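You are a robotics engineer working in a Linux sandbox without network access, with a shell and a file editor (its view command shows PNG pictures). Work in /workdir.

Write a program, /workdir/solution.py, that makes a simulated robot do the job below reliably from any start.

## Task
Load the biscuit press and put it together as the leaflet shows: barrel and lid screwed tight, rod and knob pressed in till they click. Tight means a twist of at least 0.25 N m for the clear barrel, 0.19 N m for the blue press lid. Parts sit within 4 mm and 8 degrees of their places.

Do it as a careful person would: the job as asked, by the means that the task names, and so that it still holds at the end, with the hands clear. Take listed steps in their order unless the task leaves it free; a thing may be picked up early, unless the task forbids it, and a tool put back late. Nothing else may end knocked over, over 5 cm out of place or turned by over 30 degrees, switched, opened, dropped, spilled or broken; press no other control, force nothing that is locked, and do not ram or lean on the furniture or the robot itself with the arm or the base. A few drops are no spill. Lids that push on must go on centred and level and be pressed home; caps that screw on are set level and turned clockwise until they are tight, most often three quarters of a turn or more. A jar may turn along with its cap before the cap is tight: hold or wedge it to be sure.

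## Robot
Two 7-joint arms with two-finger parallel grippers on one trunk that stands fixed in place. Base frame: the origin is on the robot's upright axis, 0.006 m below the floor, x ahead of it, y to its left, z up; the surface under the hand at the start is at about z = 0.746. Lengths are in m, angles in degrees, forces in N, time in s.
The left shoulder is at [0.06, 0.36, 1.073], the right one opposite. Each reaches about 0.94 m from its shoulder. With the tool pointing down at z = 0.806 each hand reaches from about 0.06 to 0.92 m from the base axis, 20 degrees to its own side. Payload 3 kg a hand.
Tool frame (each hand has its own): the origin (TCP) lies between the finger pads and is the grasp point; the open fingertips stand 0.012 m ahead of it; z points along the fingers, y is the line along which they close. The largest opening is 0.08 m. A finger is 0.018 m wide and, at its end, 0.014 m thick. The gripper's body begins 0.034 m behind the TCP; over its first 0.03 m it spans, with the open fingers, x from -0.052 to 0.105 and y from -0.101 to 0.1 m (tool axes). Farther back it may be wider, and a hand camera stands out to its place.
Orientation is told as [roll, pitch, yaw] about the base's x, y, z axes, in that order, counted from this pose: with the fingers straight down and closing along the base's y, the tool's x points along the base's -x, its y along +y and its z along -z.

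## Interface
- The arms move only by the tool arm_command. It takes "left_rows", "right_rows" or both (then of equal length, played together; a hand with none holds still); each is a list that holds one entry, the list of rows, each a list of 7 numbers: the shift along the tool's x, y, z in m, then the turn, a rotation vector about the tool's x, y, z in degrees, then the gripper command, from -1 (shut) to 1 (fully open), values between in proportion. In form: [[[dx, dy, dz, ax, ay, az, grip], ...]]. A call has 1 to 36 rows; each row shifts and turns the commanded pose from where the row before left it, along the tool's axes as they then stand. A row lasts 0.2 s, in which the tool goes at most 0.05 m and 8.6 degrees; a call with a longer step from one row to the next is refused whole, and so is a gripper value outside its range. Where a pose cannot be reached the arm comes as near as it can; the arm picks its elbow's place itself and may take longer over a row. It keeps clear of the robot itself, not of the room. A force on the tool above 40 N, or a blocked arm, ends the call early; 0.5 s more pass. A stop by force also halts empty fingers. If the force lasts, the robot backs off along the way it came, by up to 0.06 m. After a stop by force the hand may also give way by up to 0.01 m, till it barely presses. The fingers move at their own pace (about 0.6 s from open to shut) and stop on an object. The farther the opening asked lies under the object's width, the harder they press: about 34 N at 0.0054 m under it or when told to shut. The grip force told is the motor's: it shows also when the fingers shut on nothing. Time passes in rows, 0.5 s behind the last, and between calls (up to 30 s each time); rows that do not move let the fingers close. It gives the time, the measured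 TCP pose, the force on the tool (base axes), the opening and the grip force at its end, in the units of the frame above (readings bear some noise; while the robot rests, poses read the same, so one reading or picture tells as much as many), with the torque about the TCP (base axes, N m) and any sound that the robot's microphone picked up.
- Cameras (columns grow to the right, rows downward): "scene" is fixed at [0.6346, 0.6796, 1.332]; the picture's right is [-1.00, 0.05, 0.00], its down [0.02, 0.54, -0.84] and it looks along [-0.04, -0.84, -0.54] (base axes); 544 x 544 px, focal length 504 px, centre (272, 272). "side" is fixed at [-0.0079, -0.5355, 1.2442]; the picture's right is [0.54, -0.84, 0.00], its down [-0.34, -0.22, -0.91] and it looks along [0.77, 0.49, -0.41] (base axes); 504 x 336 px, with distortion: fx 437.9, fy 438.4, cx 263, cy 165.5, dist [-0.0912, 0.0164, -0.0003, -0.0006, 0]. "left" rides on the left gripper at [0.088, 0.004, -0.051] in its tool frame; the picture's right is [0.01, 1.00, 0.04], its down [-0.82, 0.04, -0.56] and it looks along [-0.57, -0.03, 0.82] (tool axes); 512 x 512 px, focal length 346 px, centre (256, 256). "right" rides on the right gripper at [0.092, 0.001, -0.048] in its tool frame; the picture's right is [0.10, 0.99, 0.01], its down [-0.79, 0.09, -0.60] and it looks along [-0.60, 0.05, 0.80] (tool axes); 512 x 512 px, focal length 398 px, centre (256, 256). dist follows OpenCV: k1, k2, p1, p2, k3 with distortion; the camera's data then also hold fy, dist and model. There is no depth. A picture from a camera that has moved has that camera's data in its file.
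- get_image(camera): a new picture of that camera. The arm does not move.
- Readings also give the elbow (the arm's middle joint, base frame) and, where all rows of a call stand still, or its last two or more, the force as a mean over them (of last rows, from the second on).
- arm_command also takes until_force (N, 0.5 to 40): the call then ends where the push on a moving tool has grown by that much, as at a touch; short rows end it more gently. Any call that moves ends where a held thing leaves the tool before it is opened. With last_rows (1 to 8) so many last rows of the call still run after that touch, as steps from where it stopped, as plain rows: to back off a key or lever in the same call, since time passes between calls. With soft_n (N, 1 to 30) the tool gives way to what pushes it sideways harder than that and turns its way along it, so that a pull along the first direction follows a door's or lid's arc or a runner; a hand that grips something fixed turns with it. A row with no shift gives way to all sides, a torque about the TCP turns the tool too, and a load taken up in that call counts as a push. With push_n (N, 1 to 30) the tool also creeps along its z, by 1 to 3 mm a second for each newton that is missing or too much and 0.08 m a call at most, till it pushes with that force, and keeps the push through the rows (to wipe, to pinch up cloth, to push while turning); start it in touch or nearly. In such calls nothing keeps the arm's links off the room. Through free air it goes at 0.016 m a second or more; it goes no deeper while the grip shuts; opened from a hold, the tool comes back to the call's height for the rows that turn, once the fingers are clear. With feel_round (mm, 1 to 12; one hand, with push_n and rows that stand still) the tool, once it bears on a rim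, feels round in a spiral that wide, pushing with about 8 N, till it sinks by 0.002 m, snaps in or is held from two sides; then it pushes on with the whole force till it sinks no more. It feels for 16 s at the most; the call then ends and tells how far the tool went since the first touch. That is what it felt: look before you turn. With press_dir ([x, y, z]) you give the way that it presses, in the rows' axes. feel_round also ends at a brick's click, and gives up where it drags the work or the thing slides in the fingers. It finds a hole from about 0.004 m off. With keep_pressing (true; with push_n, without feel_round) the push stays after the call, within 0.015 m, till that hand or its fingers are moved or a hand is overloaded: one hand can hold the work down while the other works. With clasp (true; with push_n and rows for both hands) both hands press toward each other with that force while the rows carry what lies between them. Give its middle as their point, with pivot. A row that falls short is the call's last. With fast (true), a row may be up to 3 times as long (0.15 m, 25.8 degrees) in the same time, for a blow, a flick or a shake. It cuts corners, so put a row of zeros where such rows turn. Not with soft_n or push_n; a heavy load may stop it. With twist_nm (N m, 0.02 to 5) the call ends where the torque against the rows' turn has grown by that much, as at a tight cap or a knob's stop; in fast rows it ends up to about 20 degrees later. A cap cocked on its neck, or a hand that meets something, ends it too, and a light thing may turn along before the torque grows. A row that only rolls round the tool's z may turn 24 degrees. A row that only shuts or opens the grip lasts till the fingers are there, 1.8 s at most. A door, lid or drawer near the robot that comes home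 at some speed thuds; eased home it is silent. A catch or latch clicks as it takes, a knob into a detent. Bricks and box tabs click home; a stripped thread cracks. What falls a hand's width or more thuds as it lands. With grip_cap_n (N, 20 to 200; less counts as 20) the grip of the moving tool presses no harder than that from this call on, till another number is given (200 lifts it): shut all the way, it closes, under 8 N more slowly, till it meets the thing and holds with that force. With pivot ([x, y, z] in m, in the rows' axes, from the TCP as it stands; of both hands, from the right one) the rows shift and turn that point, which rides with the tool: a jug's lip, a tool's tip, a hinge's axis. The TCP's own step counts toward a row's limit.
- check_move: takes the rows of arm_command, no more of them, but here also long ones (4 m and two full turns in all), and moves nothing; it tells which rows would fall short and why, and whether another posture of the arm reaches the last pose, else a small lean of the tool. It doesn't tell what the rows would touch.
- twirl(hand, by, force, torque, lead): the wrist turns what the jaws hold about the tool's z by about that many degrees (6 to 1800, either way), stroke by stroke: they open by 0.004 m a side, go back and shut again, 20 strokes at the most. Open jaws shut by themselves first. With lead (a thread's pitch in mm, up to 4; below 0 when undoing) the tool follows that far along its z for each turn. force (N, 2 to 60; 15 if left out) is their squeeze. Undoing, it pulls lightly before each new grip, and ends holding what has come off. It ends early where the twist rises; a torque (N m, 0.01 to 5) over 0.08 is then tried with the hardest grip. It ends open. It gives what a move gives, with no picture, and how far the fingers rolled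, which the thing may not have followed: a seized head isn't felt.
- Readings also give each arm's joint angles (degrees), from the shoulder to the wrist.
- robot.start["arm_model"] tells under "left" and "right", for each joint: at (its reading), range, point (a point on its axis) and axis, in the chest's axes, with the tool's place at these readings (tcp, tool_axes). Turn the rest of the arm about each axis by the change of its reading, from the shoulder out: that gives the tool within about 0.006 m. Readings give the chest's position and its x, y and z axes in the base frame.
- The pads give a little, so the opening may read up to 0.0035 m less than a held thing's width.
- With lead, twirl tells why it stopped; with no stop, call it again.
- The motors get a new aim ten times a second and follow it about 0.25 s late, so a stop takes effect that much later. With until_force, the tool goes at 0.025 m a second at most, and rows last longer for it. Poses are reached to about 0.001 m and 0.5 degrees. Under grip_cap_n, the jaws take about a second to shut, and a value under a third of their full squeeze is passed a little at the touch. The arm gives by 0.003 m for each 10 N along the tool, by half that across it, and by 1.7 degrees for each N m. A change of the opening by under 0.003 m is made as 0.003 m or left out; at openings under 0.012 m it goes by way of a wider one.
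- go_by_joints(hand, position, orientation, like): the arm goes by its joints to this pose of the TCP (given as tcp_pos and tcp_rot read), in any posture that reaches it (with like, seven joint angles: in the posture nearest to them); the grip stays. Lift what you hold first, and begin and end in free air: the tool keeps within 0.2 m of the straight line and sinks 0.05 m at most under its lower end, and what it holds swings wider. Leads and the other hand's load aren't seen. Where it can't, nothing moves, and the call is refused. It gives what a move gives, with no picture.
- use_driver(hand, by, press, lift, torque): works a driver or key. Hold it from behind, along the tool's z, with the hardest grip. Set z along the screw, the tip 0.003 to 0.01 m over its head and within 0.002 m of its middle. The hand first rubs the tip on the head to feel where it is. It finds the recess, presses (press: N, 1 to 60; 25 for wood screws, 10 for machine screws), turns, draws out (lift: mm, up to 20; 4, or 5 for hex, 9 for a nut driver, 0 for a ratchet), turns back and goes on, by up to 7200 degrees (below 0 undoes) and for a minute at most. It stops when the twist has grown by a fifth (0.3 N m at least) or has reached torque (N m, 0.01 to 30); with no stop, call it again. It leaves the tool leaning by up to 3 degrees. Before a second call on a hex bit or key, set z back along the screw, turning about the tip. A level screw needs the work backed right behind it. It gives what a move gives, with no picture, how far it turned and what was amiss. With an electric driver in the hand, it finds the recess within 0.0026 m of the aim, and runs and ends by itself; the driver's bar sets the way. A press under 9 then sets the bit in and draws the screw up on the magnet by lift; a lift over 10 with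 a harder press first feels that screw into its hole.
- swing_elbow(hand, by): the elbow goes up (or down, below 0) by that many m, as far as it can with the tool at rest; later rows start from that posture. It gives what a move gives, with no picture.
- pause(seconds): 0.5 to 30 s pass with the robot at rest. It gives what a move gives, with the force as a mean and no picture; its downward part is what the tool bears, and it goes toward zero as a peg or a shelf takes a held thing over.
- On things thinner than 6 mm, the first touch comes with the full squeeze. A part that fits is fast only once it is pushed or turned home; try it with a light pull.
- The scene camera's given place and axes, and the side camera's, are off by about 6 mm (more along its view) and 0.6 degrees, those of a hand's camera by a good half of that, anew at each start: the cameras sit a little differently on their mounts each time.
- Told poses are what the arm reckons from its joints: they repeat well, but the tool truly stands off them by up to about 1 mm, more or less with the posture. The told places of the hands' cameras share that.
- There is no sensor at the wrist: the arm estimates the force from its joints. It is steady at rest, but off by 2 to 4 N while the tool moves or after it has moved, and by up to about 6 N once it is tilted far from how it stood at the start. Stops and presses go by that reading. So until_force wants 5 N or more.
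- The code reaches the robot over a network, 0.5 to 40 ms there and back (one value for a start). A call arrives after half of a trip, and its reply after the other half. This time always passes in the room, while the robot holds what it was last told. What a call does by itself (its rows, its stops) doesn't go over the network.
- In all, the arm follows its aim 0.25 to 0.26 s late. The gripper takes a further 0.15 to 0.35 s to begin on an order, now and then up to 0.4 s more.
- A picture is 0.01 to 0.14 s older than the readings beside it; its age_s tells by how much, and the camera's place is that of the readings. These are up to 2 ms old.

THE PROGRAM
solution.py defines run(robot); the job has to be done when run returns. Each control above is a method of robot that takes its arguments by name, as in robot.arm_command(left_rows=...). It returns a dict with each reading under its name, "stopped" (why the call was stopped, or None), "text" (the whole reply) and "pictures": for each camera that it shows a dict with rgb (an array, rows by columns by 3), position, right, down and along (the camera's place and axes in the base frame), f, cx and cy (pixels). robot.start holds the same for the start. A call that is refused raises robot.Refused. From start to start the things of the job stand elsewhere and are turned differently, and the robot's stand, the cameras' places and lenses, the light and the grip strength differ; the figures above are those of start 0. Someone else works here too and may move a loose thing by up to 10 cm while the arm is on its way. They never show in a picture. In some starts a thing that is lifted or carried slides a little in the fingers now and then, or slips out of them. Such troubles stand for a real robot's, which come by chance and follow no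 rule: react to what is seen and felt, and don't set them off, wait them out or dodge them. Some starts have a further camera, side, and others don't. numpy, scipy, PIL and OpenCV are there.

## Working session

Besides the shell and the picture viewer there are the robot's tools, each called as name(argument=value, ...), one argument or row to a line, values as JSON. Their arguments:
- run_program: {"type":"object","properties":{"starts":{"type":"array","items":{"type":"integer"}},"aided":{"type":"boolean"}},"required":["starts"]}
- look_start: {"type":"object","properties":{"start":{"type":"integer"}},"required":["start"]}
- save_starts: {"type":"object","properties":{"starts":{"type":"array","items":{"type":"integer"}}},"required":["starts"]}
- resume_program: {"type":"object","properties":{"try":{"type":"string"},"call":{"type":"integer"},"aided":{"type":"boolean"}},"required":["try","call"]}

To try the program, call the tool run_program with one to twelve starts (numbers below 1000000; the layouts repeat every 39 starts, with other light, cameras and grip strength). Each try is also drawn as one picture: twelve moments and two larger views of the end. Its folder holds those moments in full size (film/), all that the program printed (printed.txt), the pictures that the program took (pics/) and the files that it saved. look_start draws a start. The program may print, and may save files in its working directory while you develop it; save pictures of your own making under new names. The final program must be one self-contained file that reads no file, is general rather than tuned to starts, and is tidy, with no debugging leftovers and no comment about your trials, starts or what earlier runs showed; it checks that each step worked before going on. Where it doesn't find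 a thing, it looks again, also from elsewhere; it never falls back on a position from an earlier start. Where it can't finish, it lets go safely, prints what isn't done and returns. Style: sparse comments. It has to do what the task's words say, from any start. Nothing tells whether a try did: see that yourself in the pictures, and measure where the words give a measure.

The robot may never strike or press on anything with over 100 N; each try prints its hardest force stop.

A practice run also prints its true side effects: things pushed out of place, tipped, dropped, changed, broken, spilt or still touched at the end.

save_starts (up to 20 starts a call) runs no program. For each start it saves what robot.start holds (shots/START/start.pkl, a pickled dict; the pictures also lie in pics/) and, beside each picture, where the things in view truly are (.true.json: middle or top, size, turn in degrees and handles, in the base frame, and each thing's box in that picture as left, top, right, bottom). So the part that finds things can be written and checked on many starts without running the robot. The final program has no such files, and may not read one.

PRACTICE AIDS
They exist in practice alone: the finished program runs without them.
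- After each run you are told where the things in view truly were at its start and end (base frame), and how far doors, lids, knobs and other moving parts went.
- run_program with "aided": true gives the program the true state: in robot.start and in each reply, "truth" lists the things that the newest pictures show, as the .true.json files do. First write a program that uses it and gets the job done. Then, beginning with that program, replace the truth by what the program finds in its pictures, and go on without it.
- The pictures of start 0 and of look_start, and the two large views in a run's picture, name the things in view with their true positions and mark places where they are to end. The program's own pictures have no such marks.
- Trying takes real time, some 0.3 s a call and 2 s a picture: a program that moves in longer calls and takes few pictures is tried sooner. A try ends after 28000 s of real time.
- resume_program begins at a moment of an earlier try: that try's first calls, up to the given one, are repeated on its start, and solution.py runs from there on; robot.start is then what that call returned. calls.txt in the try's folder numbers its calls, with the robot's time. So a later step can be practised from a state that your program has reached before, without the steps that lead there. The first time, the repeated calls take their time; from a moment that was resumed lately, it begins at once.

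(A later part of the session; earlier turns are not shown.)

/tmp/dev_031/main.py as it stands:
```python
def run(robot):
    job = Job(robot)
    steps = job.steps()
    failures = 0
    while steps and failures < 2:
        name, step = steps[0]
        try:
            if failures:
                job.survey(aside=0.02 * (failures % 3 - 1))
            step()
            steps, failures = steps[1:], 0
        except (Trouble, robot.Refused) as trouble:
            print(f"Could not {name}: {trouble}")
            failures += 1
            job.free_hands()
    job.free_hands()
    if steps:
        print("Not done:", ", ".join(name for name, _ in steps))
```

```bash
cd /workdir && sed -n '341,$p' dev/task.py; cat dev/main.py
```

```text
        self.sight(arm, mate, self.side_views(arm.other, top_of(mate)))
        if part.name != "rod":
            with contextlib.suppress(Cramped):
                self.plan.park(arm.other)
        return yaw

    def add(self, name):
        part = self.parts[name]
        if part not in self.press:
            self.insert(part)
        self.check(part)

    def insert(self, part):
        mate = self.parts[FITTINGS[part.name].mate]
        arm = self.take(part, lying_too=part.name == "rod")
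        self.rig.clicks = 0
        for reach in (1, 2, 3):
            entry = self.entry(arm, mate, self.present(arm, mate))
            for height in (0.008, 0.004):
                arm.trim(raised(entry, height), step=0.008)
            if self.sink(arm, entry, sorted(square(reach, 0.0008), key=np.linalg.norm)):
                break
            arm.trim(raised(arm.pose, entry[2, 3] + 0.03 - arm.pose[2, 3]), step=0.01)
        else:
            raise Trouble(f"the {part.name} does not go in")
        self.release(arm, 0.01)
        part.pose = shift([*mate.centre[:2], self.seat(part, True)]) @ turn(Z * heading(part.pose[:3, 0]))
        part.stand = 0
        self.press.append(part)
        arm.nudge(Z * (self.summit() + 0.05 - arm.pose[2, 3]), step=0.015)

    def sink(self, arm, entry, pattern):
        """Lowers the held part from the entry pose as far as the fingers can go, feeling for the way in."""
        part, = arm.load
        threaded = part.name in ("barrel", "lid")
        depth = self.summit() + part.length / 2 - (self.seat(part) + 0.002 if threaded else self.seat(part, True))
        if part.name in ("disc", "dough", "piston"):
            depth = min(depth, lowest(finger_boxes(0), entry) - self.summit() - (0.004 if part.name == "dough" else 0.001))
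        elif part.name == "collar":
            depth = entry[2, 3] + 0.028 - self.summit()
        slack = mm(10) - 0.0045 if threaded else 0.004
        goal, hops, ledge = raised(entry, -depth), iter(pattern), np.inf
        while (hop := next(hops, None)) is not None:
            aim = shift(hop) @ goal
            arm.trim(raised(aim, max(0, arm.pose[2, 3] - goal[2, 3] - 0.0015)))
            if part.name == "rod" and not self.enters_hub(arm, raised(aim, depth - 0.005)):
                arm.nudge(Z * 0.009)
                continue
            arrived = arm.lower(aim)
            short = arm.pose[2, 3] - goal[2, 3]
            if short < ledge - 0.004:
                goal, hops, ledge = aim, iter(pattern[1:]), short
            if arrived or short < slack or threaded and short < min(ledge - 0.0013, slack + 0.002):
                return True
            ledge = max(ledge, short)
            arm.nudge(Z * 0.005)
        return False

    def enters_hub(self, arm, goal):
        """The piston yields on the soft dough, so only the camera tells whether the rod pushes it down."""
        piston = self.parts["piston"]
        arm.lower(goal)
        view = self.side_view(self.view(arm.other))
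        return fit([piston], [view], [0.001, 0.001, 0.005, 0, 0, 0, 0], cover=arm.load).motion[2, 3] > -0.002

    def check(self, part):
        arm, watcher = self.roles()
        if part.name == "disc":
            views = self.circle_round(arm, part, tool_pose(part.centre, -30 * arm.sign), 0.07)
        else:
            views = self.side_views(watcher, part.centre)
        nominal = part.pose
        pose, score = self.refined(part, views)
        part.pose = nominal if part.name in ("disc", "barrel", "dough") else pose
        if score < 0.2:
            self.press.remove(part)
            raise Trouble(f"the {part.name} is not in its place")

    def look_over_press(self, arm):
        top = max(self.press, key=lambda part: top_of(part)[2])
        self.locate_press(arm, self.circle_round(arm, top, tool_pose(top.centre, -30 * arm.sign)))

    # Work for two hands

    def roles(self):
        """The arm that works on the press, and the one that holds it."""
        self.withdraw()
        arm = max(self.arms, key=lambda one: one.sign * self.press[0].centre[1])
        return arm, arm.other

    def holds(self, holder, point, yaws=SIDEWAYS, tilts=(88,)):
        options = []
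        for yaw, tilt in itertools.product(yaws, tilts):
            tool = pads_at(point, yaw * holder.sign, tilt)
            options.append((0.7 * abs(yaw - yaws[0]) + 3 * abs(tilt - tilts[0]), holder, [backed(tool, 0.09), backed(tool, 0.04), tool]))
        return options

    @contextlib.contextmanager
    def steadied(self, holder, part, height, width, yaws=SIDEWAYS, tilts=(88,), back=0):
        """Holds the press from the side at that height."""
        opening = min(OPEN, mm(width) + 0.04)
        poses = self.plan.go(self.holds(holder, [*part.centre[:2], height], yaws, tilts), opening, self.press, alone=True)[1]
        astray = self.astray(self.view(holder), 0.012)
        if abs(astray[2]) > 0.006:
            raise Trouble("the press is not at the height it should be")
        start, near, tool = shift(astray * [1, 1, 0]) @ poses
        holder.move(near, step=0.02)
        self.reach(holder, backed(tool, back), start)
        try:
            for _ in range(3):
                if self.grip(holder, part, width):
                    break
                holder.jaws(opening)
                holder.nudge(Z * 0.0015)
            else:
                raise Trouble(f"the {part.name} could not be held")
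            yield
        finally:
            holder.aim = holder.pose
            holder.jaws(opening)
            holder.move(backed(holder.aim, 0.09), step=0.02)

    @contextlib.contextmanager
    def enclosed(self, arm, part, yaws, tilt, span):
        """Has the open fingers round a part of the press, midway in a stroke."""
        opening = 2 * part.radius + 0.02
        options = []
        for yaw in yaws:
            tool = pads_at(top_of(part) - Z * mm(FITTINGS[part.name].depth), yaw * arm.sign, tilt)
            above = raised(tool, max(0.035, self.summit() - tool[2, 3] - 0.015))
            options.append((abs(yaw - yaws[0]), arm, [above, *[turn(Z * span * share, part.centre) @ tool for share in (0, 0.5, -0.5)]]))
        above, middle = self.plan.go(options, opening, self.press)[1][:2]
        self.reach(arm, middle, above)
        try:
            yield middle
        finally:
            arm.load, arm.aim = {}, arm.pose
            arm.jaws(opening)
            arm.nudge(Z * (above[2, 3] - middle[2, 3]), step=0.02)

    def screw(self, arm, part, middle, span, turned=0, holder=None):
        """Turns the part clockwise, stroke by stroke: until it is tight against the holder, or without one until it is nearly home."""
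        def at(angle, depth=0):
            return turn(Z * angle, part.centre) @ raised(middle, -depth - sunk)

        def twist():
            return abs(holder.reading("torque")[2] - slack)

        sunk = strains = 0
        for _ in range(18):
            arm.jaws(2 * part.radius + 0.02)
            angle = (middle[:3, :3] @ between(middle, arm.pose)[1])[2]
            arm.aim = arm.pose
            arm.move(*[at(a) for a in np.linspace(angle, span / 2, int(abs(span / 2 - angle) / 8) + 2)[1:]])
            slack = holder and holder.reading("torque")[2]
            if not self.grip(arm, part):
                raise Trouble(f"the fingers missed the {part.name}")
            arm.move(at(span / 2, 0.003))
            level, angle, bound = arm.pose[2, 3], span / 2, False
            while angle > 8 - span / 2 and not bound:
                pace = 8 if turned < 500 else 3
                if arm.move(*[at(a, 0.003 + PITCH * (span / 2 - a) / 360) for a in np.arange(angle - pace, -span / 2 - 1, -pace)], twist_nm=0.4):
                    break
                bound = not holder
                for step in range(12 * bool(holder)):
                    arm.move(turn(Z * -1.5, part.centre) @ arm.aim)
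                    if twist() > max(TIGHT - 0.04 * strains, 0.4):  # a weak grip slips before it reaches the full twist
                        return sunk + level - arm.pose[2, 3]
                    if step > 3 and twist() < 0.2:
                        break
                    strains += step > 3 and twist() > 0.33
                angle = (middle[:3, :3] @ between(middle, arm.pose)[1])[2]
            sunk += level - arm.pose[2, 3]
            turned += span
            arm.nudge(Z * (arm.pose[2, 3] - arm.aim[2, 3]))
            if not holder and (bound or turned >= 720 and sunk > 0.004):
                return sunk
        raise Trouble(f"the {part.name} does not get tight")

    def tighten_barrel(self):
        foot, barrel = self.parts["foot"], self.parts["barrel"]
        arm, holder = self.roles()
        self.look_over_press(arm)
        # The foot is too low to be held on the table, so the press is lifted for the last turn.
        options = [(500 * lift + cost, *option) for lift in (0.055, 0.08, 0.11, 0.15, 0.2)
                   for cost, *option in self.holds(holder, foot.centre + Z * lift)]
        lift = self.plan.rank(options, OPEN, self.press, alone=True)[0][1][-1][2, 3] - foot.centre[2] + 0.005
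        with self.enclosed(arm, barrel, (-90, -75, -105), 0, 120) as middle:
            self.screw(arm, barrel, middle, 120)
            barrel.pose[2, 3], middle[2, 3] = self.seat(barrel), arm.pose[2, 3]
            arm.load = {part: np.linalg.solve(arm.pose, part.pose) for part in self.press}
            try:
                arm.move(raised(arm.pose, 0.01), raised(middle, lift), step=0.02)
                arm.load = {}
                with self.steadied(holder, foot, foot.centre[2], 57):
                    self.screw(arm, barrel, arm.pose, 80, 720, holder)
            finally:
                arm.load = {}
                if arm.gripping:
                    landing = raised(arm.pose, middle[2, 3] - arm.pose[2, 3])
                    arm.trim(raised(landing, 0.03), step=0.02)
                    arm.lower(raised(landing, -0.01))
                for part in self.press:
                    part.pose = shift([*part.centre[:2], self.seat(part)])

    def holding_barrel(self, holder):
        barrel = self.parts["barrel"]
        return self.steadied(holder, barrel, top_of(barrel)[2] - mm(10) - 0.02, 46, *BARREL_HOLD)

    def tighten_lid(self):
        lid = self.parts["lid"]
        arm, holder = self.roles()
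        self.look_over_press(arm)
        with self.enclosed(arm, lid, LID_YAWS, LID_TILT, 80) as middle, self.holding_barrel(holder):
            self.screw(arm, lid, middle, 80, 0, holder)
        lid.pose[2, 3] = self.seat(lid)

    def try_lid(self):
        """The barrel's ends look alike, but only one takes the lid's thread: over the other the lid slides right home."""
        barrel, lid = self.parts["barrel"], self.parts["lid"]
        self.set_down(self.take(barrel, lying_too=True), self.work_spots(barrel, [lid]))
        press, self.press[:] = self.press[:], [barrel]
        try:
            self.look_over_press(self.roles()[0])
            arm = self.take(lid, arms=[holder.other for holder in self.holders(barrel.centre, [barrel, lid])])
            home = lid.centre * [1, 1, 0]
            self.present(arm, barrel)
            entries = [self.entry(arm, barrel, yaw * arm.sign) for yaw in LID_YAWS]
            options = [(10 * rank, arm, [raised(entry, 0.03), entry]) for rank, entry in enumerate(entries)]
            entry = self.plan.go(options, arm.width, [barrel])[1][1]
            with self.holding_barrel(arm.other):
                arm.trim(shift([0.006, 0, 0.008]) @ entry, step=0.01)
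                arm.lower(shift([0.006, 0, -0.008]) @ entry)
                rim = arm.pose[2, 3]
                arm.nudge(Z * 0.005)
                arm.trim(raised(entry, arm.pose[2, 3] - entry[2, 3]))
                arm.lower(raised(entry, -0.015))
                if arm.pose[2, 3] > rim - mm(10) + 0.002:
                    arm.feel_in()
                sunk = rim - arm.pose[2, 3]
                arm.nudge(Z * 0.04, step=0.005)
        finally:
            self.press[:] = press
        if sunk > mm(10) - 0.002:
            barrel.pose = barrel.pose @ turn(X * 180)
        barrel.reversible = sunk < 0.001
        self.set_down(arm, [home])
        if barrel.reversible:
            raise Trouble("the lid did not go onto the barrel")

    def click(self, name, held, height, width, **hold):
        """Presses a part home with shut fingertips, while the other hand takes the load off the dough."""
        part = self.parts[name]
        arm, holder = self.roles()
        with self.steadied(holder, self.parts[held], self.scene.table + height, width, **hold):
            # Turned askew to the holder, the hand passes beside the holder's camera.
            tools = [tool_pose(top_of(part) + Z * 0.022, heading(-holder.pose[:3, 2]) + askew) for askew in (42, -42)]
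            above = self.plan.go([(0, arm, [raised(tool, 0.03), tool]) for tool in tools], 0, self.press, alone=True)[1][1]
            arm.trim(above, step=0.015)
            arm.trim(raised(above, -0.02), step=0.002, until_force=6)
            for _ in range(14):
                arm.nudge(-Z * 0.002, step=0.001)
                if self.rig.clicks or abs(arm.reading("force")[2]) > 33:
                    break
            arm.move(raised(above, 0.04), step=0.015)
        if not self.rig.clicks:
            raise Trouble(f"the {name} did not click")
        part.pose[2, 3] = self.seat(part)

    # The job

    def stand_foot(self):
        foot = self.parts["foot"]
        self.touch_table(next(self.scene.free_spots((0.5, 0))))
        arm = self.take(foot)
        self.set_down(arm, self.work_spots(foot, self.parts.values()))
        for each in (arm, arm.other):
            self.calibrate(each)
        self.press.append(foot)

    def add_barrel(self):
        if self.parts["barrel"].reversible:
            self.try_lid()
        self.add("barrel")

    def free_hands(self):
        for arm in self.arms:
            if arm.load and arm.gripping:
                with contextlib.suppress(Trouble):
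                    self.plan.park(arm.other)
                with contextlib.suppress(Trouble):
                    self.set_down(arm)
            if not arm.gripping:
                for part in arm.load:
                    part.pose = self.scene.resting(part, part.pose)
                arm.load = {}
        with contextlib.suppress(Trouble):
            self.withdraw()

    def withdraw(self):
        upper, lower = sorted(self.arms, key=lambda one: -one.pose[2, 3])
        with contextlib.suppress(Cramped):
            self.plan.park(upper)
        self.plan.park(lower)
        self.plan.park(upper)

    def steps(self):
        return [
            ("look over the table", self.survey),
            ("stand the foot", self.stand_foot),
            ("lay in the star disc", lambda: self.add("disc")),
            ("set in the barrel", self.add_barrel),
            ("screw the barrel tight", self.tighten_barrel),
            ("load the dough", lambda: self.add("dough")),
            ("put in the piston", lambda: self.add("piston")),
            ("set in the rod", lambda: self.add("rod")),
            ("click the rod home", lambda: self.click("rod", "piston", mm(115) + 0.011, 20)),
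            ("set on the lid", lambda: self.add("lid")),
            ("screw the lid tight", self.tighten_lid),
            ("slip on the collar", lambda: self.add("collar")),
            ("slip on the handle", lambda: self.add("handle")),
            ("set on the knob", lambda: self.add("knob")),
            ("click the knob home", lambda: self.click("knob", "rod", mm(161.5), 12, tilts=(92,), back=0.002)),
        ]


def run(robot):
    job = Job(robot)
    steps = job.steps()
    failures = 0
    while steps and failures < 4:
        name, step = steps[0]
        try:
            if failures:
                job.survey(aside=0.02 * (failures % 3 - 1))
            step()
            steps, failures = steps[1:], 0
        except (Trouble, robot.Refused) as trouble:
            print(f"Could not {name}: {trouble}")
            failures += 1
            job.free_hands()
    job.free_hands()
    if steps:
        print("Not done:", ", ".join(name for name, _ in steps))
```

```bash
cd /workdir && cat dev/find.py dev/scene.py
```

```text
Fit = collections.namedtuple("Fit", "motion growth mount score worst")


def edges(part, pose, view, spacing, cover):
    points, tangents = part.outline(pose, view.position, spacing)
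    shown = np.ones(len(points), bool)
    for other in cover:
        if other is not part and other.colour is not CLEAR:
            shown &= ~other.hides(points, view.position, other.pose)
    return points[shown], view.normals(points[shown], tangents[shown])


def match(part, pose, view, offsets, cover=(), spacing=5):
    """How well the picture shows the part at each offset from the pose, and how much of it is in sight there."""
    points, normals = edges(part, pose, view, spacing, cover)
    if len(points) < 6:
        return np.zeros((2, len(offsets)))
    moves = np.float32(view.project(pose[:3, 3] + offsets) - view.project(pose[:3, 3]))[:, None]
    pixels = moves + np.float32(view.project(points))
    u, v = np.float32(normals.T)
    free = sample(view.free, pixels)
    grain = sample(view.grain, pixels)
    score = (free * (grain[..., 0] * (u * u - v * v) + grain[..., 1] * 2 * u * v)).sum(1) / (free.sum(1) + 2)
    pixels = moves + np.float32(view.project(part.patch(pose)))
    tint = np.maximum(view.likeness(part.colour, pixels), 0.5 - sample(view.free, pixels)).mean(1)
    return score.clip(0) * np.minimum(1, tint / 0.6), np.clip(2 * free.mean(1) - 0.6, 0, 1)


def square(count, step):
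    line = np.arange(-count, count + 1) * step
    return np.stack(np.meshgrid(line, line, [0]), -1).reshape(-1, 3)


def search(part, views, rests, cells, cover=()):
    """Scores and poses, best first, of the part in any of its resting poses near any of the cells."""
    middle = rests[0][:3, 3]
    seen = np.array([view.sees(cells + middle) for view in views])
    alike = np.array([np.max([view.likeness(part.colour, view.project(cells + point))
                              for point in (part.patch(rests[0])[::3] if len(rests) == 1 else [middle])], 0) for view in views])
    likely = (seen * alike).sum(0) > 0.6 * seen.sum(0)
    offsets = square(8, 0.0025)
    found = []
    for tile in np.unique(np.round(cells[likely] / 0.035), axis=0) * 0.035:
        near = sorted((view for view in views if view.sees(tile + middle + offsets[::36]).mean() > 0.3),
                      key=lambda view: np.linalg.norm(view.position - tile - middle))[:4]
        for rest in rests * bool(near):
            total, weight = 0, 0.5
            for view in near:
                score, sight = match(part, shift(tile) @ rest, view, offsets, cover)
                total += sight * (0.8 * cv2.dilate(score.reshape(17, 17), np.ones((3, 3))).ravel() + 0.2 * score)
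                weight += sight
                if (total / weight).max() < 0.14 and weight.min() > 1.4:
                    break
            found.append(((total / weight).max(), shift(tile + offsets[(total / weight).argmax()]) @ rest))
    return sorted(found, key=lambda item: -item[0])


def agreement(items, views, offsets, cover=(), spacing=5):
    """How well all the views show the items, which are parts with their poses, at each offset."""
    score, sight = np.stack([match(*item, view, offsets, cover, spacing) for item in items for view in views], 1)
    return (score * sight).sum(0) / (sight.sum(0) + 0.3)


def settle(part, views, pose, rise, cover=()):
    """The best score within a few mm of the pose, and the pose that has it."""
    offsets = np.concatenate([square(7, 0.0005) + Z * height for height in np.arange(-rise, rise + 1e-6, 0.00075)])
    scores = agreement([(part, pose)], views, offsets, cover, 2.5) * (1 - 18 * np.linalg.norm(offsets, axis=1))
    return scores.max(), shift(offsets[scores.argmax()]) @ pose


def nearest_edges(view, pixels, normals, reach):
    """How far along each normal the picture's edge lies, and how clear it is."""
    steps = np.arange(-reach - 2, reach + 2.1, 0.5)
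    across = pixels[:, None] + steps[:, None] * normals[:, None]
    along = normals[:, None, ::-1] * [1, -1]
    profile = sum(sample(view.image, across + along * side) for side in (-2, -1, 0, 1, 2)) / 5
    slope = np.linalg.norm(ndimage.gaussian_filter1d(profile, 1.3, axis=1, order=1, mode="nearest"), axis=2)
    before, at, after = slope[:, :-2], slope[:, 1:-1], slope[:, 2:]
    clarity = at ** 2 / (at ** 2 + 3 ** 2 + 0.1 * at.max(1, keepdims=True) ** 2) * (at >= before) * (at > after)
    clarity *= (sample(view.free, across[:, 1:-1]) > 0.99) & (sample(view.free, pixels[:, None]) > 0.99)
    pick = np.arange(len(pixels)), (clarity * np.exp(-(steps[1:-1] / reach) ** 2)).argmax(1)
    distance = steps[1:-1][pick[1]] + 0.5 * vertex(-before[pick], -at[pick], -after[pick])
    return distance, clarity[pick]


def fit(group, views, freedom, slack=(0, 0), axes=np.eye(3), cover=(), roam=0.006):
    """Draws a rigid group of parts onto the edges in the views.

    freedom is the expected spread of its shift and turn in the given axes and of its scale, slack that of the mounts.
    Returns the motion of the group, its change of scale, the change of the last view's mount, and how well it matches,
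    on the whole and at worst."""
    mounts = [id(view.error) for view in views]
    slots = [slice(7 + 6 * mounts.index(mount), 13 + 6 * mounts.index(mount)) for mount in mounts]
    spread = np.concatenate([freedom, *[np.repeat(slack, 3)] * len(views)])
    centre = group[-1].centre
    state = np.zeros(len(spread))

    def update():
        for view, slot in zip(views, slots):
            view.mount(view.error + state[slot])
        motion = shift(axes @ state[:3]) @ turn(axes @ state[3:6], centre)
        grow = shift(centre) @ np.diag([*[1 + state[6]] * 3, 1]) @ shift(-centre)
        return motion, [(part, motion @ grow @ part.pose) for part in group]

    motion, posed = update()
    for reach in [0, 5] * bool(roam) + [3, 2, 2]:
        rows, gaps, weights = [], [], []
        for view, slot in zip(views, slots):
            if not reach:
                step = 1.3 * np.linalg.norm(view.position - centre) / view.focal
                offsets = square(int(roam / step) + 1, step) @ view.axes
                jump = offsets[sum(np.prod(match(*item, view, offsets, cover), 0) for item in posed).argmax()]
            for part, pose in posed:
                points, normals = edges(part, pose, view, 1.5, cover)
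                pixels = view.project(points)
                if reach:
                    gap, clarity = nearest_edges(view, pixels, normals, reach)
                else:
                    gap, clarity = (normals * (view.project(points + jump) - pixels)).sum(1), view.sees(points)
                sight, lever = points - view.position, points - centre
                rate = view.focal * normals @ view.axes[:2] - np.outer((normals * (pixels - view.centre)).sum(1), view.axes[2])
                rate /= np.maximum(sight @ view.axes[2], 0.005)[:, None]
                row = np.zeros((len(points), len(state)))
                row[:, :7] = np.column_stack([rate @ axes, np.radians(np.cross(lever, rate)) @ axes, (lever * rate).sum(1)])
                row[:, slot] = -np.hstack([rate @ view.tool[:3, :3], np.radians(np.cross(sight, rate)) @ view.tool[:3, :3]])
                rows.append(row * spread)
                gaps.append(gap + row @ state)
                weights.append(clarity)
        rows, gaps, weights = map(np.concatenate, (rows, gaps, weights))
        solution = state / np.maximum(spread, 1e-9)
        for width in np.geomspace(reach, 0.5, 7) if reach else (100, 30, 10):
            trust = rows.T * weights / (1 + ((gaps - rows @ solution) / width) ** 2) ** 2
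            solution = np.linalg.solve(trust @ rows + (2 if reach else 100) * np.eye(len(state)), trust @ gaps)
        state = solution * spread
        motion, posed = update()
    score, sight = np.hstack([match(*item, view, np.zeros((1, 3)), cover) for view in views for item in posed])
    for view in views:
        view.mount(view.error)
    return Fit(motion, state[6], state[slots[-1]], score @ sight / (sight.sum() + 0.1), score[sight > 0.3].min(initial=1))


def distance(points, to):
    return cKDTree(to).query(points)[0] if len(to) else np.full(len(points), 9.0)


def confirmed(clouds, distinct):
    """The points, thinned out, that show in two scans or lie on a wide surface of a colour distinct from the table's."""
    cloud = np.concatenate(clouds)
    cloud = cloud[(cloud[:, 0] > 0.2) & (cloud[:, 0] < 1.2) & (np.abs(cloud[:, 1]) < 0.85) & (cloud[:, 2] > 0.0075)]
    size = np.where(cloud[:, 2:] > 0.11, 0.01, 0.005)
    cloud = np.unique(np.round(cloud / size) * size, axis=0)
    distinct = np.unique(np.round(distinct / 0.01) * 0.01, axis=0)
    witnesses = sum(distance(cloud, own) < 0.005 + 0.03 * cloud[:, 2] for own in clouds)
    return cloud[(witnesses > 1) | (cKDTree(distinct).query_ball_point(cloud, 0.025, return_length=True) > 16)]


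def without_specks(cloud):
    cells = tuple(np.round(cloud[:, :2] / 0.005 + [0, 175]).astype(int).T)
    ground = np.zeros((250, 350), bool)
    ground[cells] = True
    ground = ndimage.binary_opening(ndimage.binary_closing(ground, np.ones((2, 2))), np.ones((4, 4)))
    return cloud[ndimage.binary_dilation(ground)[cells] | (cloud[:, 2] > 0.11)]


def front_edge(views, level):
    """The inward normal and the offset of the table's front edge, a long straight step up in brightness."""
    points = square(100, 0.004) * [0.6, 1, 1] + [0.36, 0, level]
    steps = count = 0
    for view in views:
        seen = view.sees(points - X * 0.005) & view.sees(points + X * 0.005)
        outer, inner = (sample(view.hues, view.project(points + X * side))[:, 2] for side in (-0.005, 0.005))
        steps, count = steps + seen * np.clip(inner - outer, -0.3, 0.3), count + seen
    found = []
    for normal in circle(np.arange(-35, 35, 0.5)):
        votes, bounds = np.histogram(points @ normal, 100, (0.1, 0.58), weights=steps / (count + 0.5))
        found.append((votes.max(), normal, bounds[votes.argmax() + 1]))
    return max(found, key=lambda item: item[0])[1:]


class Scene:
    """What is known of the table and of the things on it."""

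    CELLS = np.stack(np.meshgrid(np.arange(0.2, 1, 0.008), np.arange(-0.72, 0.72, 0.008), [0]), -1).reshape(-1, 3)
    PLAINEST_FIRST = "lid dough disc piston knob collar foot handle rod barrel".split()

    def __init__(self):
        self.parts = {name: Part(name, **shape) for name, shape in SHAPES.items()}
        self.press = []
        self.table = None
        self.clutter = self.bare = np.zeros((0, 3))  # heights count from the table
        self.mistakes = collections.defaultdict(list)
        self.looks = collections.defaultdict(lambda: 0.3)  # how well each part showed at first
        self.backdrop = []  # the first survey's pictures, with the parts blanked

    @property
    def level(self):
        return self.table or TABLE

    def set_table(self, level):
        self.table = level
        for part in self.placed():
            if part not in self.press:
                part.pose[2, 3] = self.resting(part, part.pose)[2, 3]

    def placed(self):
        return [part for part in self.parts.values() if part.pose is not None]

    def resting(self, part, pose):
        return shift(Z * (self.table + mm(part.stand) - part.surface(pose)[:, 2].min())) @ pose

    def obstacles(self, skip=()):
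        points = self.clutter + Z * self.level
        for part in skip:
            if part.stand:  # the block that it stands on is flat, whatever the scan's noise says
                points = points[(np.linalg.norm(points[:, :2] - part.centre[:2], axis=1) > 0.075) | (points[:, 2] > self.table + 0.045)]
        return np.concatenate([points, *[part.surface() for part in self.placed() if part not in skip]])

    def read(self, stations):
        """Takes in a survey: triples of pictures, the middle one first."""
        views = [station[0] for station in stations]
        scans = [stereo(station[0], station[1:]) for station in stations]
        first = self.table is None
        if first:
            self.table = np.median([level for level, _ in scans])
        clouds = [view.position + (points - view.position) * (view.position[2] - self.table) / (view.position[2] - level)
                  - Z * self.table for view, (level, points) in zip(views, scans)]
        distinct = [cloud[~view.shows_table(cloud + Z * self.table)] for view, cloud in zip(views, clouds)]
        self.clutter = confirmed(clouds, np.concatenate(distinct))
        cells = self.CELLS + Z * self.table
        self.bare = sum(view.sees(cells) * (view.shows_table(cells) - 0.3) for view in views) > 0
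        normal, offset = front_edge(views, self.table)
        self.bare &= cells @ normal > offset + 0.02
        if first:
            self.gauge(views)
        else:
            self.update(views)
        self.clutter = without_specks(self.clutter)

    def gauge(self, views):
        """Finds the parts for the first time; the plainest ones give the scale and the table's height."""
        gauges = []
        for name in self.PLAINEST_FIRST:
            part = self.parts[name]
            if not self.spot(part, views):
                continue
            growth = self.sharpen(part, views, 0.006, 0.05)
            if len(gauges) < 4:
                gauges.append([Part.scale * growth, part.centre[2] - growth * (self.resting(part, part.pose)[2, 3] - self.table)])
                Part.scale, self.table = np.median(gauges, 0)
            self.set_table(self.table)
            self.discount(part)
            self.looks[part] = self.presence(part, part.pose, views)
        self.backdrop = views
        for view, part in itertools.product(views, self.placed()):
            view.blank(part.centre + 1.3 * (part.surface() - part.centre))

    def update(self, views):
        """Searches for the parts that are no longer where they were."""
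        if self.press:
            self.follow_press(views)
        lost = [part for part in map(self.parts.get, self.PLAINEST_FIRST) if part not in self.press and (
            part.pose is None or self.doubts(part, part.pose) or self.presence(part, part.pose, views) < 0.7 * self.looks[part])]
        for part in self.placed():
            if part not in lost:
                self.discount(part)
        for part in lost:
            before = part.pose
            found = self.spot(part, views, lost)
            if found:
                self.sharpen(part, views)
                self.discount(part)
            if part.name == "barrel" and found and not part.lying and before is not None and abs(before[2, 2]) > 0.9:
                part.pose[:3, :3] = turn(X * 180 * (before[2, 2] < 0))[:3, :3]
            elif part.name == "barrel":
                part.reversible = True

    def follow_press(self, views):
        marks = [part for part in self.press if part.name in ("foot", "dough", "lid")]
        offsets = square(7, 0.0025)
        found = []
        for tile in square(3, 0.035):
            scores = agreement([(part, shift(tile) @ part.pose) for part in marks], views, offsets)
            found.append((scores.max(), tile + offsets[scores.argmax()]))
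        for part in self.press:
            part.pose = shift(max(found, key=lambda item: item[0])[1]) @ part.pose

    def doubts(self, part, pose):
        return sum(np.linalg.norm(pose[:2, 3] - wrong[:2]) < 0.012 for wrong in self.mistakes[part])

    def presence(self, part, pose, views):
        """How well the views show the part at about that pose."""
        found = [np.max(match(part, pose, view, square(3, 0.0015), self.press), 1) for view in views if view.sees(pose[:3, 3])]
        return sum(score * sight for score, sight in found) / (0.5 + sum(sight for _, sight in found))

    def sharpen(self, part, views, rise=0, growth=0):
        near = [view for view in views if view.sees(part.centre)] or views
        result = fit([part], near, [0.01, 0.01, rise, 0, 0, 8 * part.directed, growth], (0.002, 0.25))
        part.pose = result.motion @ part.pose
        return 1 + result.growth

    def discount(self, part):
        """Takes the points that belong to the part out of the clutter."""
        shell = part.surface() - Z * self.table
        shell = np.concatenate([shell, (shell + shell.mean(0)) / 2])
        heights, top = self.clutter[:, 2], shell[:, 2].max()
        own = (distance(self.clutter[:, :2], shell[:, :2]) < 0.012 + 0.15 * np.minimum(heights, top)) & (heights < 1.3 * top + 0.02)
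        own &= heights > 0.032 * bool(part.stand)
        self.clutter = self.clutter[~own]

    def spot(self, part, views, lost=()):
        """Searches the table for a part: first as it usually rests, then on any face."""
        hint = self.parts["disc"] if part.name == "rod" and part.pose is None else part
        moved = part.pose is not None and self.presence(part, part.pose, views) < 0.17
        taken = [other.surface()[:, :2] for other in self.placed() if other not in (part, *lost, *self.press[1:])]
        flat, heights = self.CELLS[:, :2], self.clutter[:, 2]
        vacant = distance(flat, np.concatenate([np.zeros((0, 2)), *taken])) > 0.008

        def weight(pose):
            if hint.pose is None:
                return 1
            apart = np.linalg.norm(pose[:2, 3] - hint.centre[:2])
            return np.interp(apart, [0.11, 0.4], [1, 0.7]) if hint is part else 0.5 ** (abs(apart - mm(73)) > 0.02)

        found = [(0, part.stand, None)]
        usual, *others = part.faces()
        for face, part.stand in [(usual, part.stand), *[(face, 0) for face in [usual] * bool(part.stand) + others]]:
            rests = [self.resting(part, rest) for rest in face]
            top = part.surface(rests[0])[:, 2].max() - self.table
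            where = vacant.copy()
            if len(rests) > 1:
                fitting = (heights > 0.8 * top - 0.008) & (heights < top + 0.02)
                where &= distance(flat, self.clutter[fitting, :2]) < max(part.length / 2, 0.035)
                where &= distance(flat, self.clutter[heights > 0.14, :2]) > 0.06
            if moved:
                where |= vacant & (np.linalg.norm(flat - part.centre[:2], axis=1) < 0.15)
            scored = [(score * weight(pose), pose) for score, pose in search(part, views, rests, self.CELLS[where], self.press)]
            for score, pose in sorted(scored, key=lambda item: -item[0])[:60]:
                if moved:  # what looked like the part before it moved is something else
                    score -= 0.8 * weight(pose) * max(0, self.presence(part, pose, self.backdrop) - 0.05)
                found.append((score * 0.6 ** (0 if moved else self.doubts(part, pose)), part.stand, pose))
            if not lost and max(item[0] for item in found) > 0.22:
                break
        score, stand, pose = max(found, key=lambda item: item[0])
        self.found = found
        part.stand, part.pose = (stand, pose) if score > 0.13 else found[0][1:]
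        return part.pose is not None

    def free_spots(self, wish, skip=(), apart=0.17):
        """Bare places on the table, the best first: roomy, near the wished place, and away from anything tall."""
        things = self.obstacles(skip) - Z * self.table
        flat = self.CELLS[:, :2]
        room = distance(flat, np.concatenate([things[things[:, 2] > 0.008, :2], flat[~self.bare]]))
        cost = (np.linalg.norm(flat - wish, axis=1) + 4 * (0.07 - room).clip(0)
                + 2 * (0.13 - distance(flat, things[things[:, 2] > 0.04, :2])).clip(0)
                + 2 * (0.22 - distance(flat, things[things[:, 2] > 0.11, :2])).clip(0)
                + 4 * (apart - distance(flat, [part.centre[:2] for part in self.press if part not in skip])).clip(0))
        cost[room < 0.042] = np.inf
        while np.isfinite(cost.min()):
            best = self.CELLS[cost.argmin()]
            yield best
            cost[np.linalg.norm(self.CELLS - best, axis=1) < 0.04] = np.inf
```

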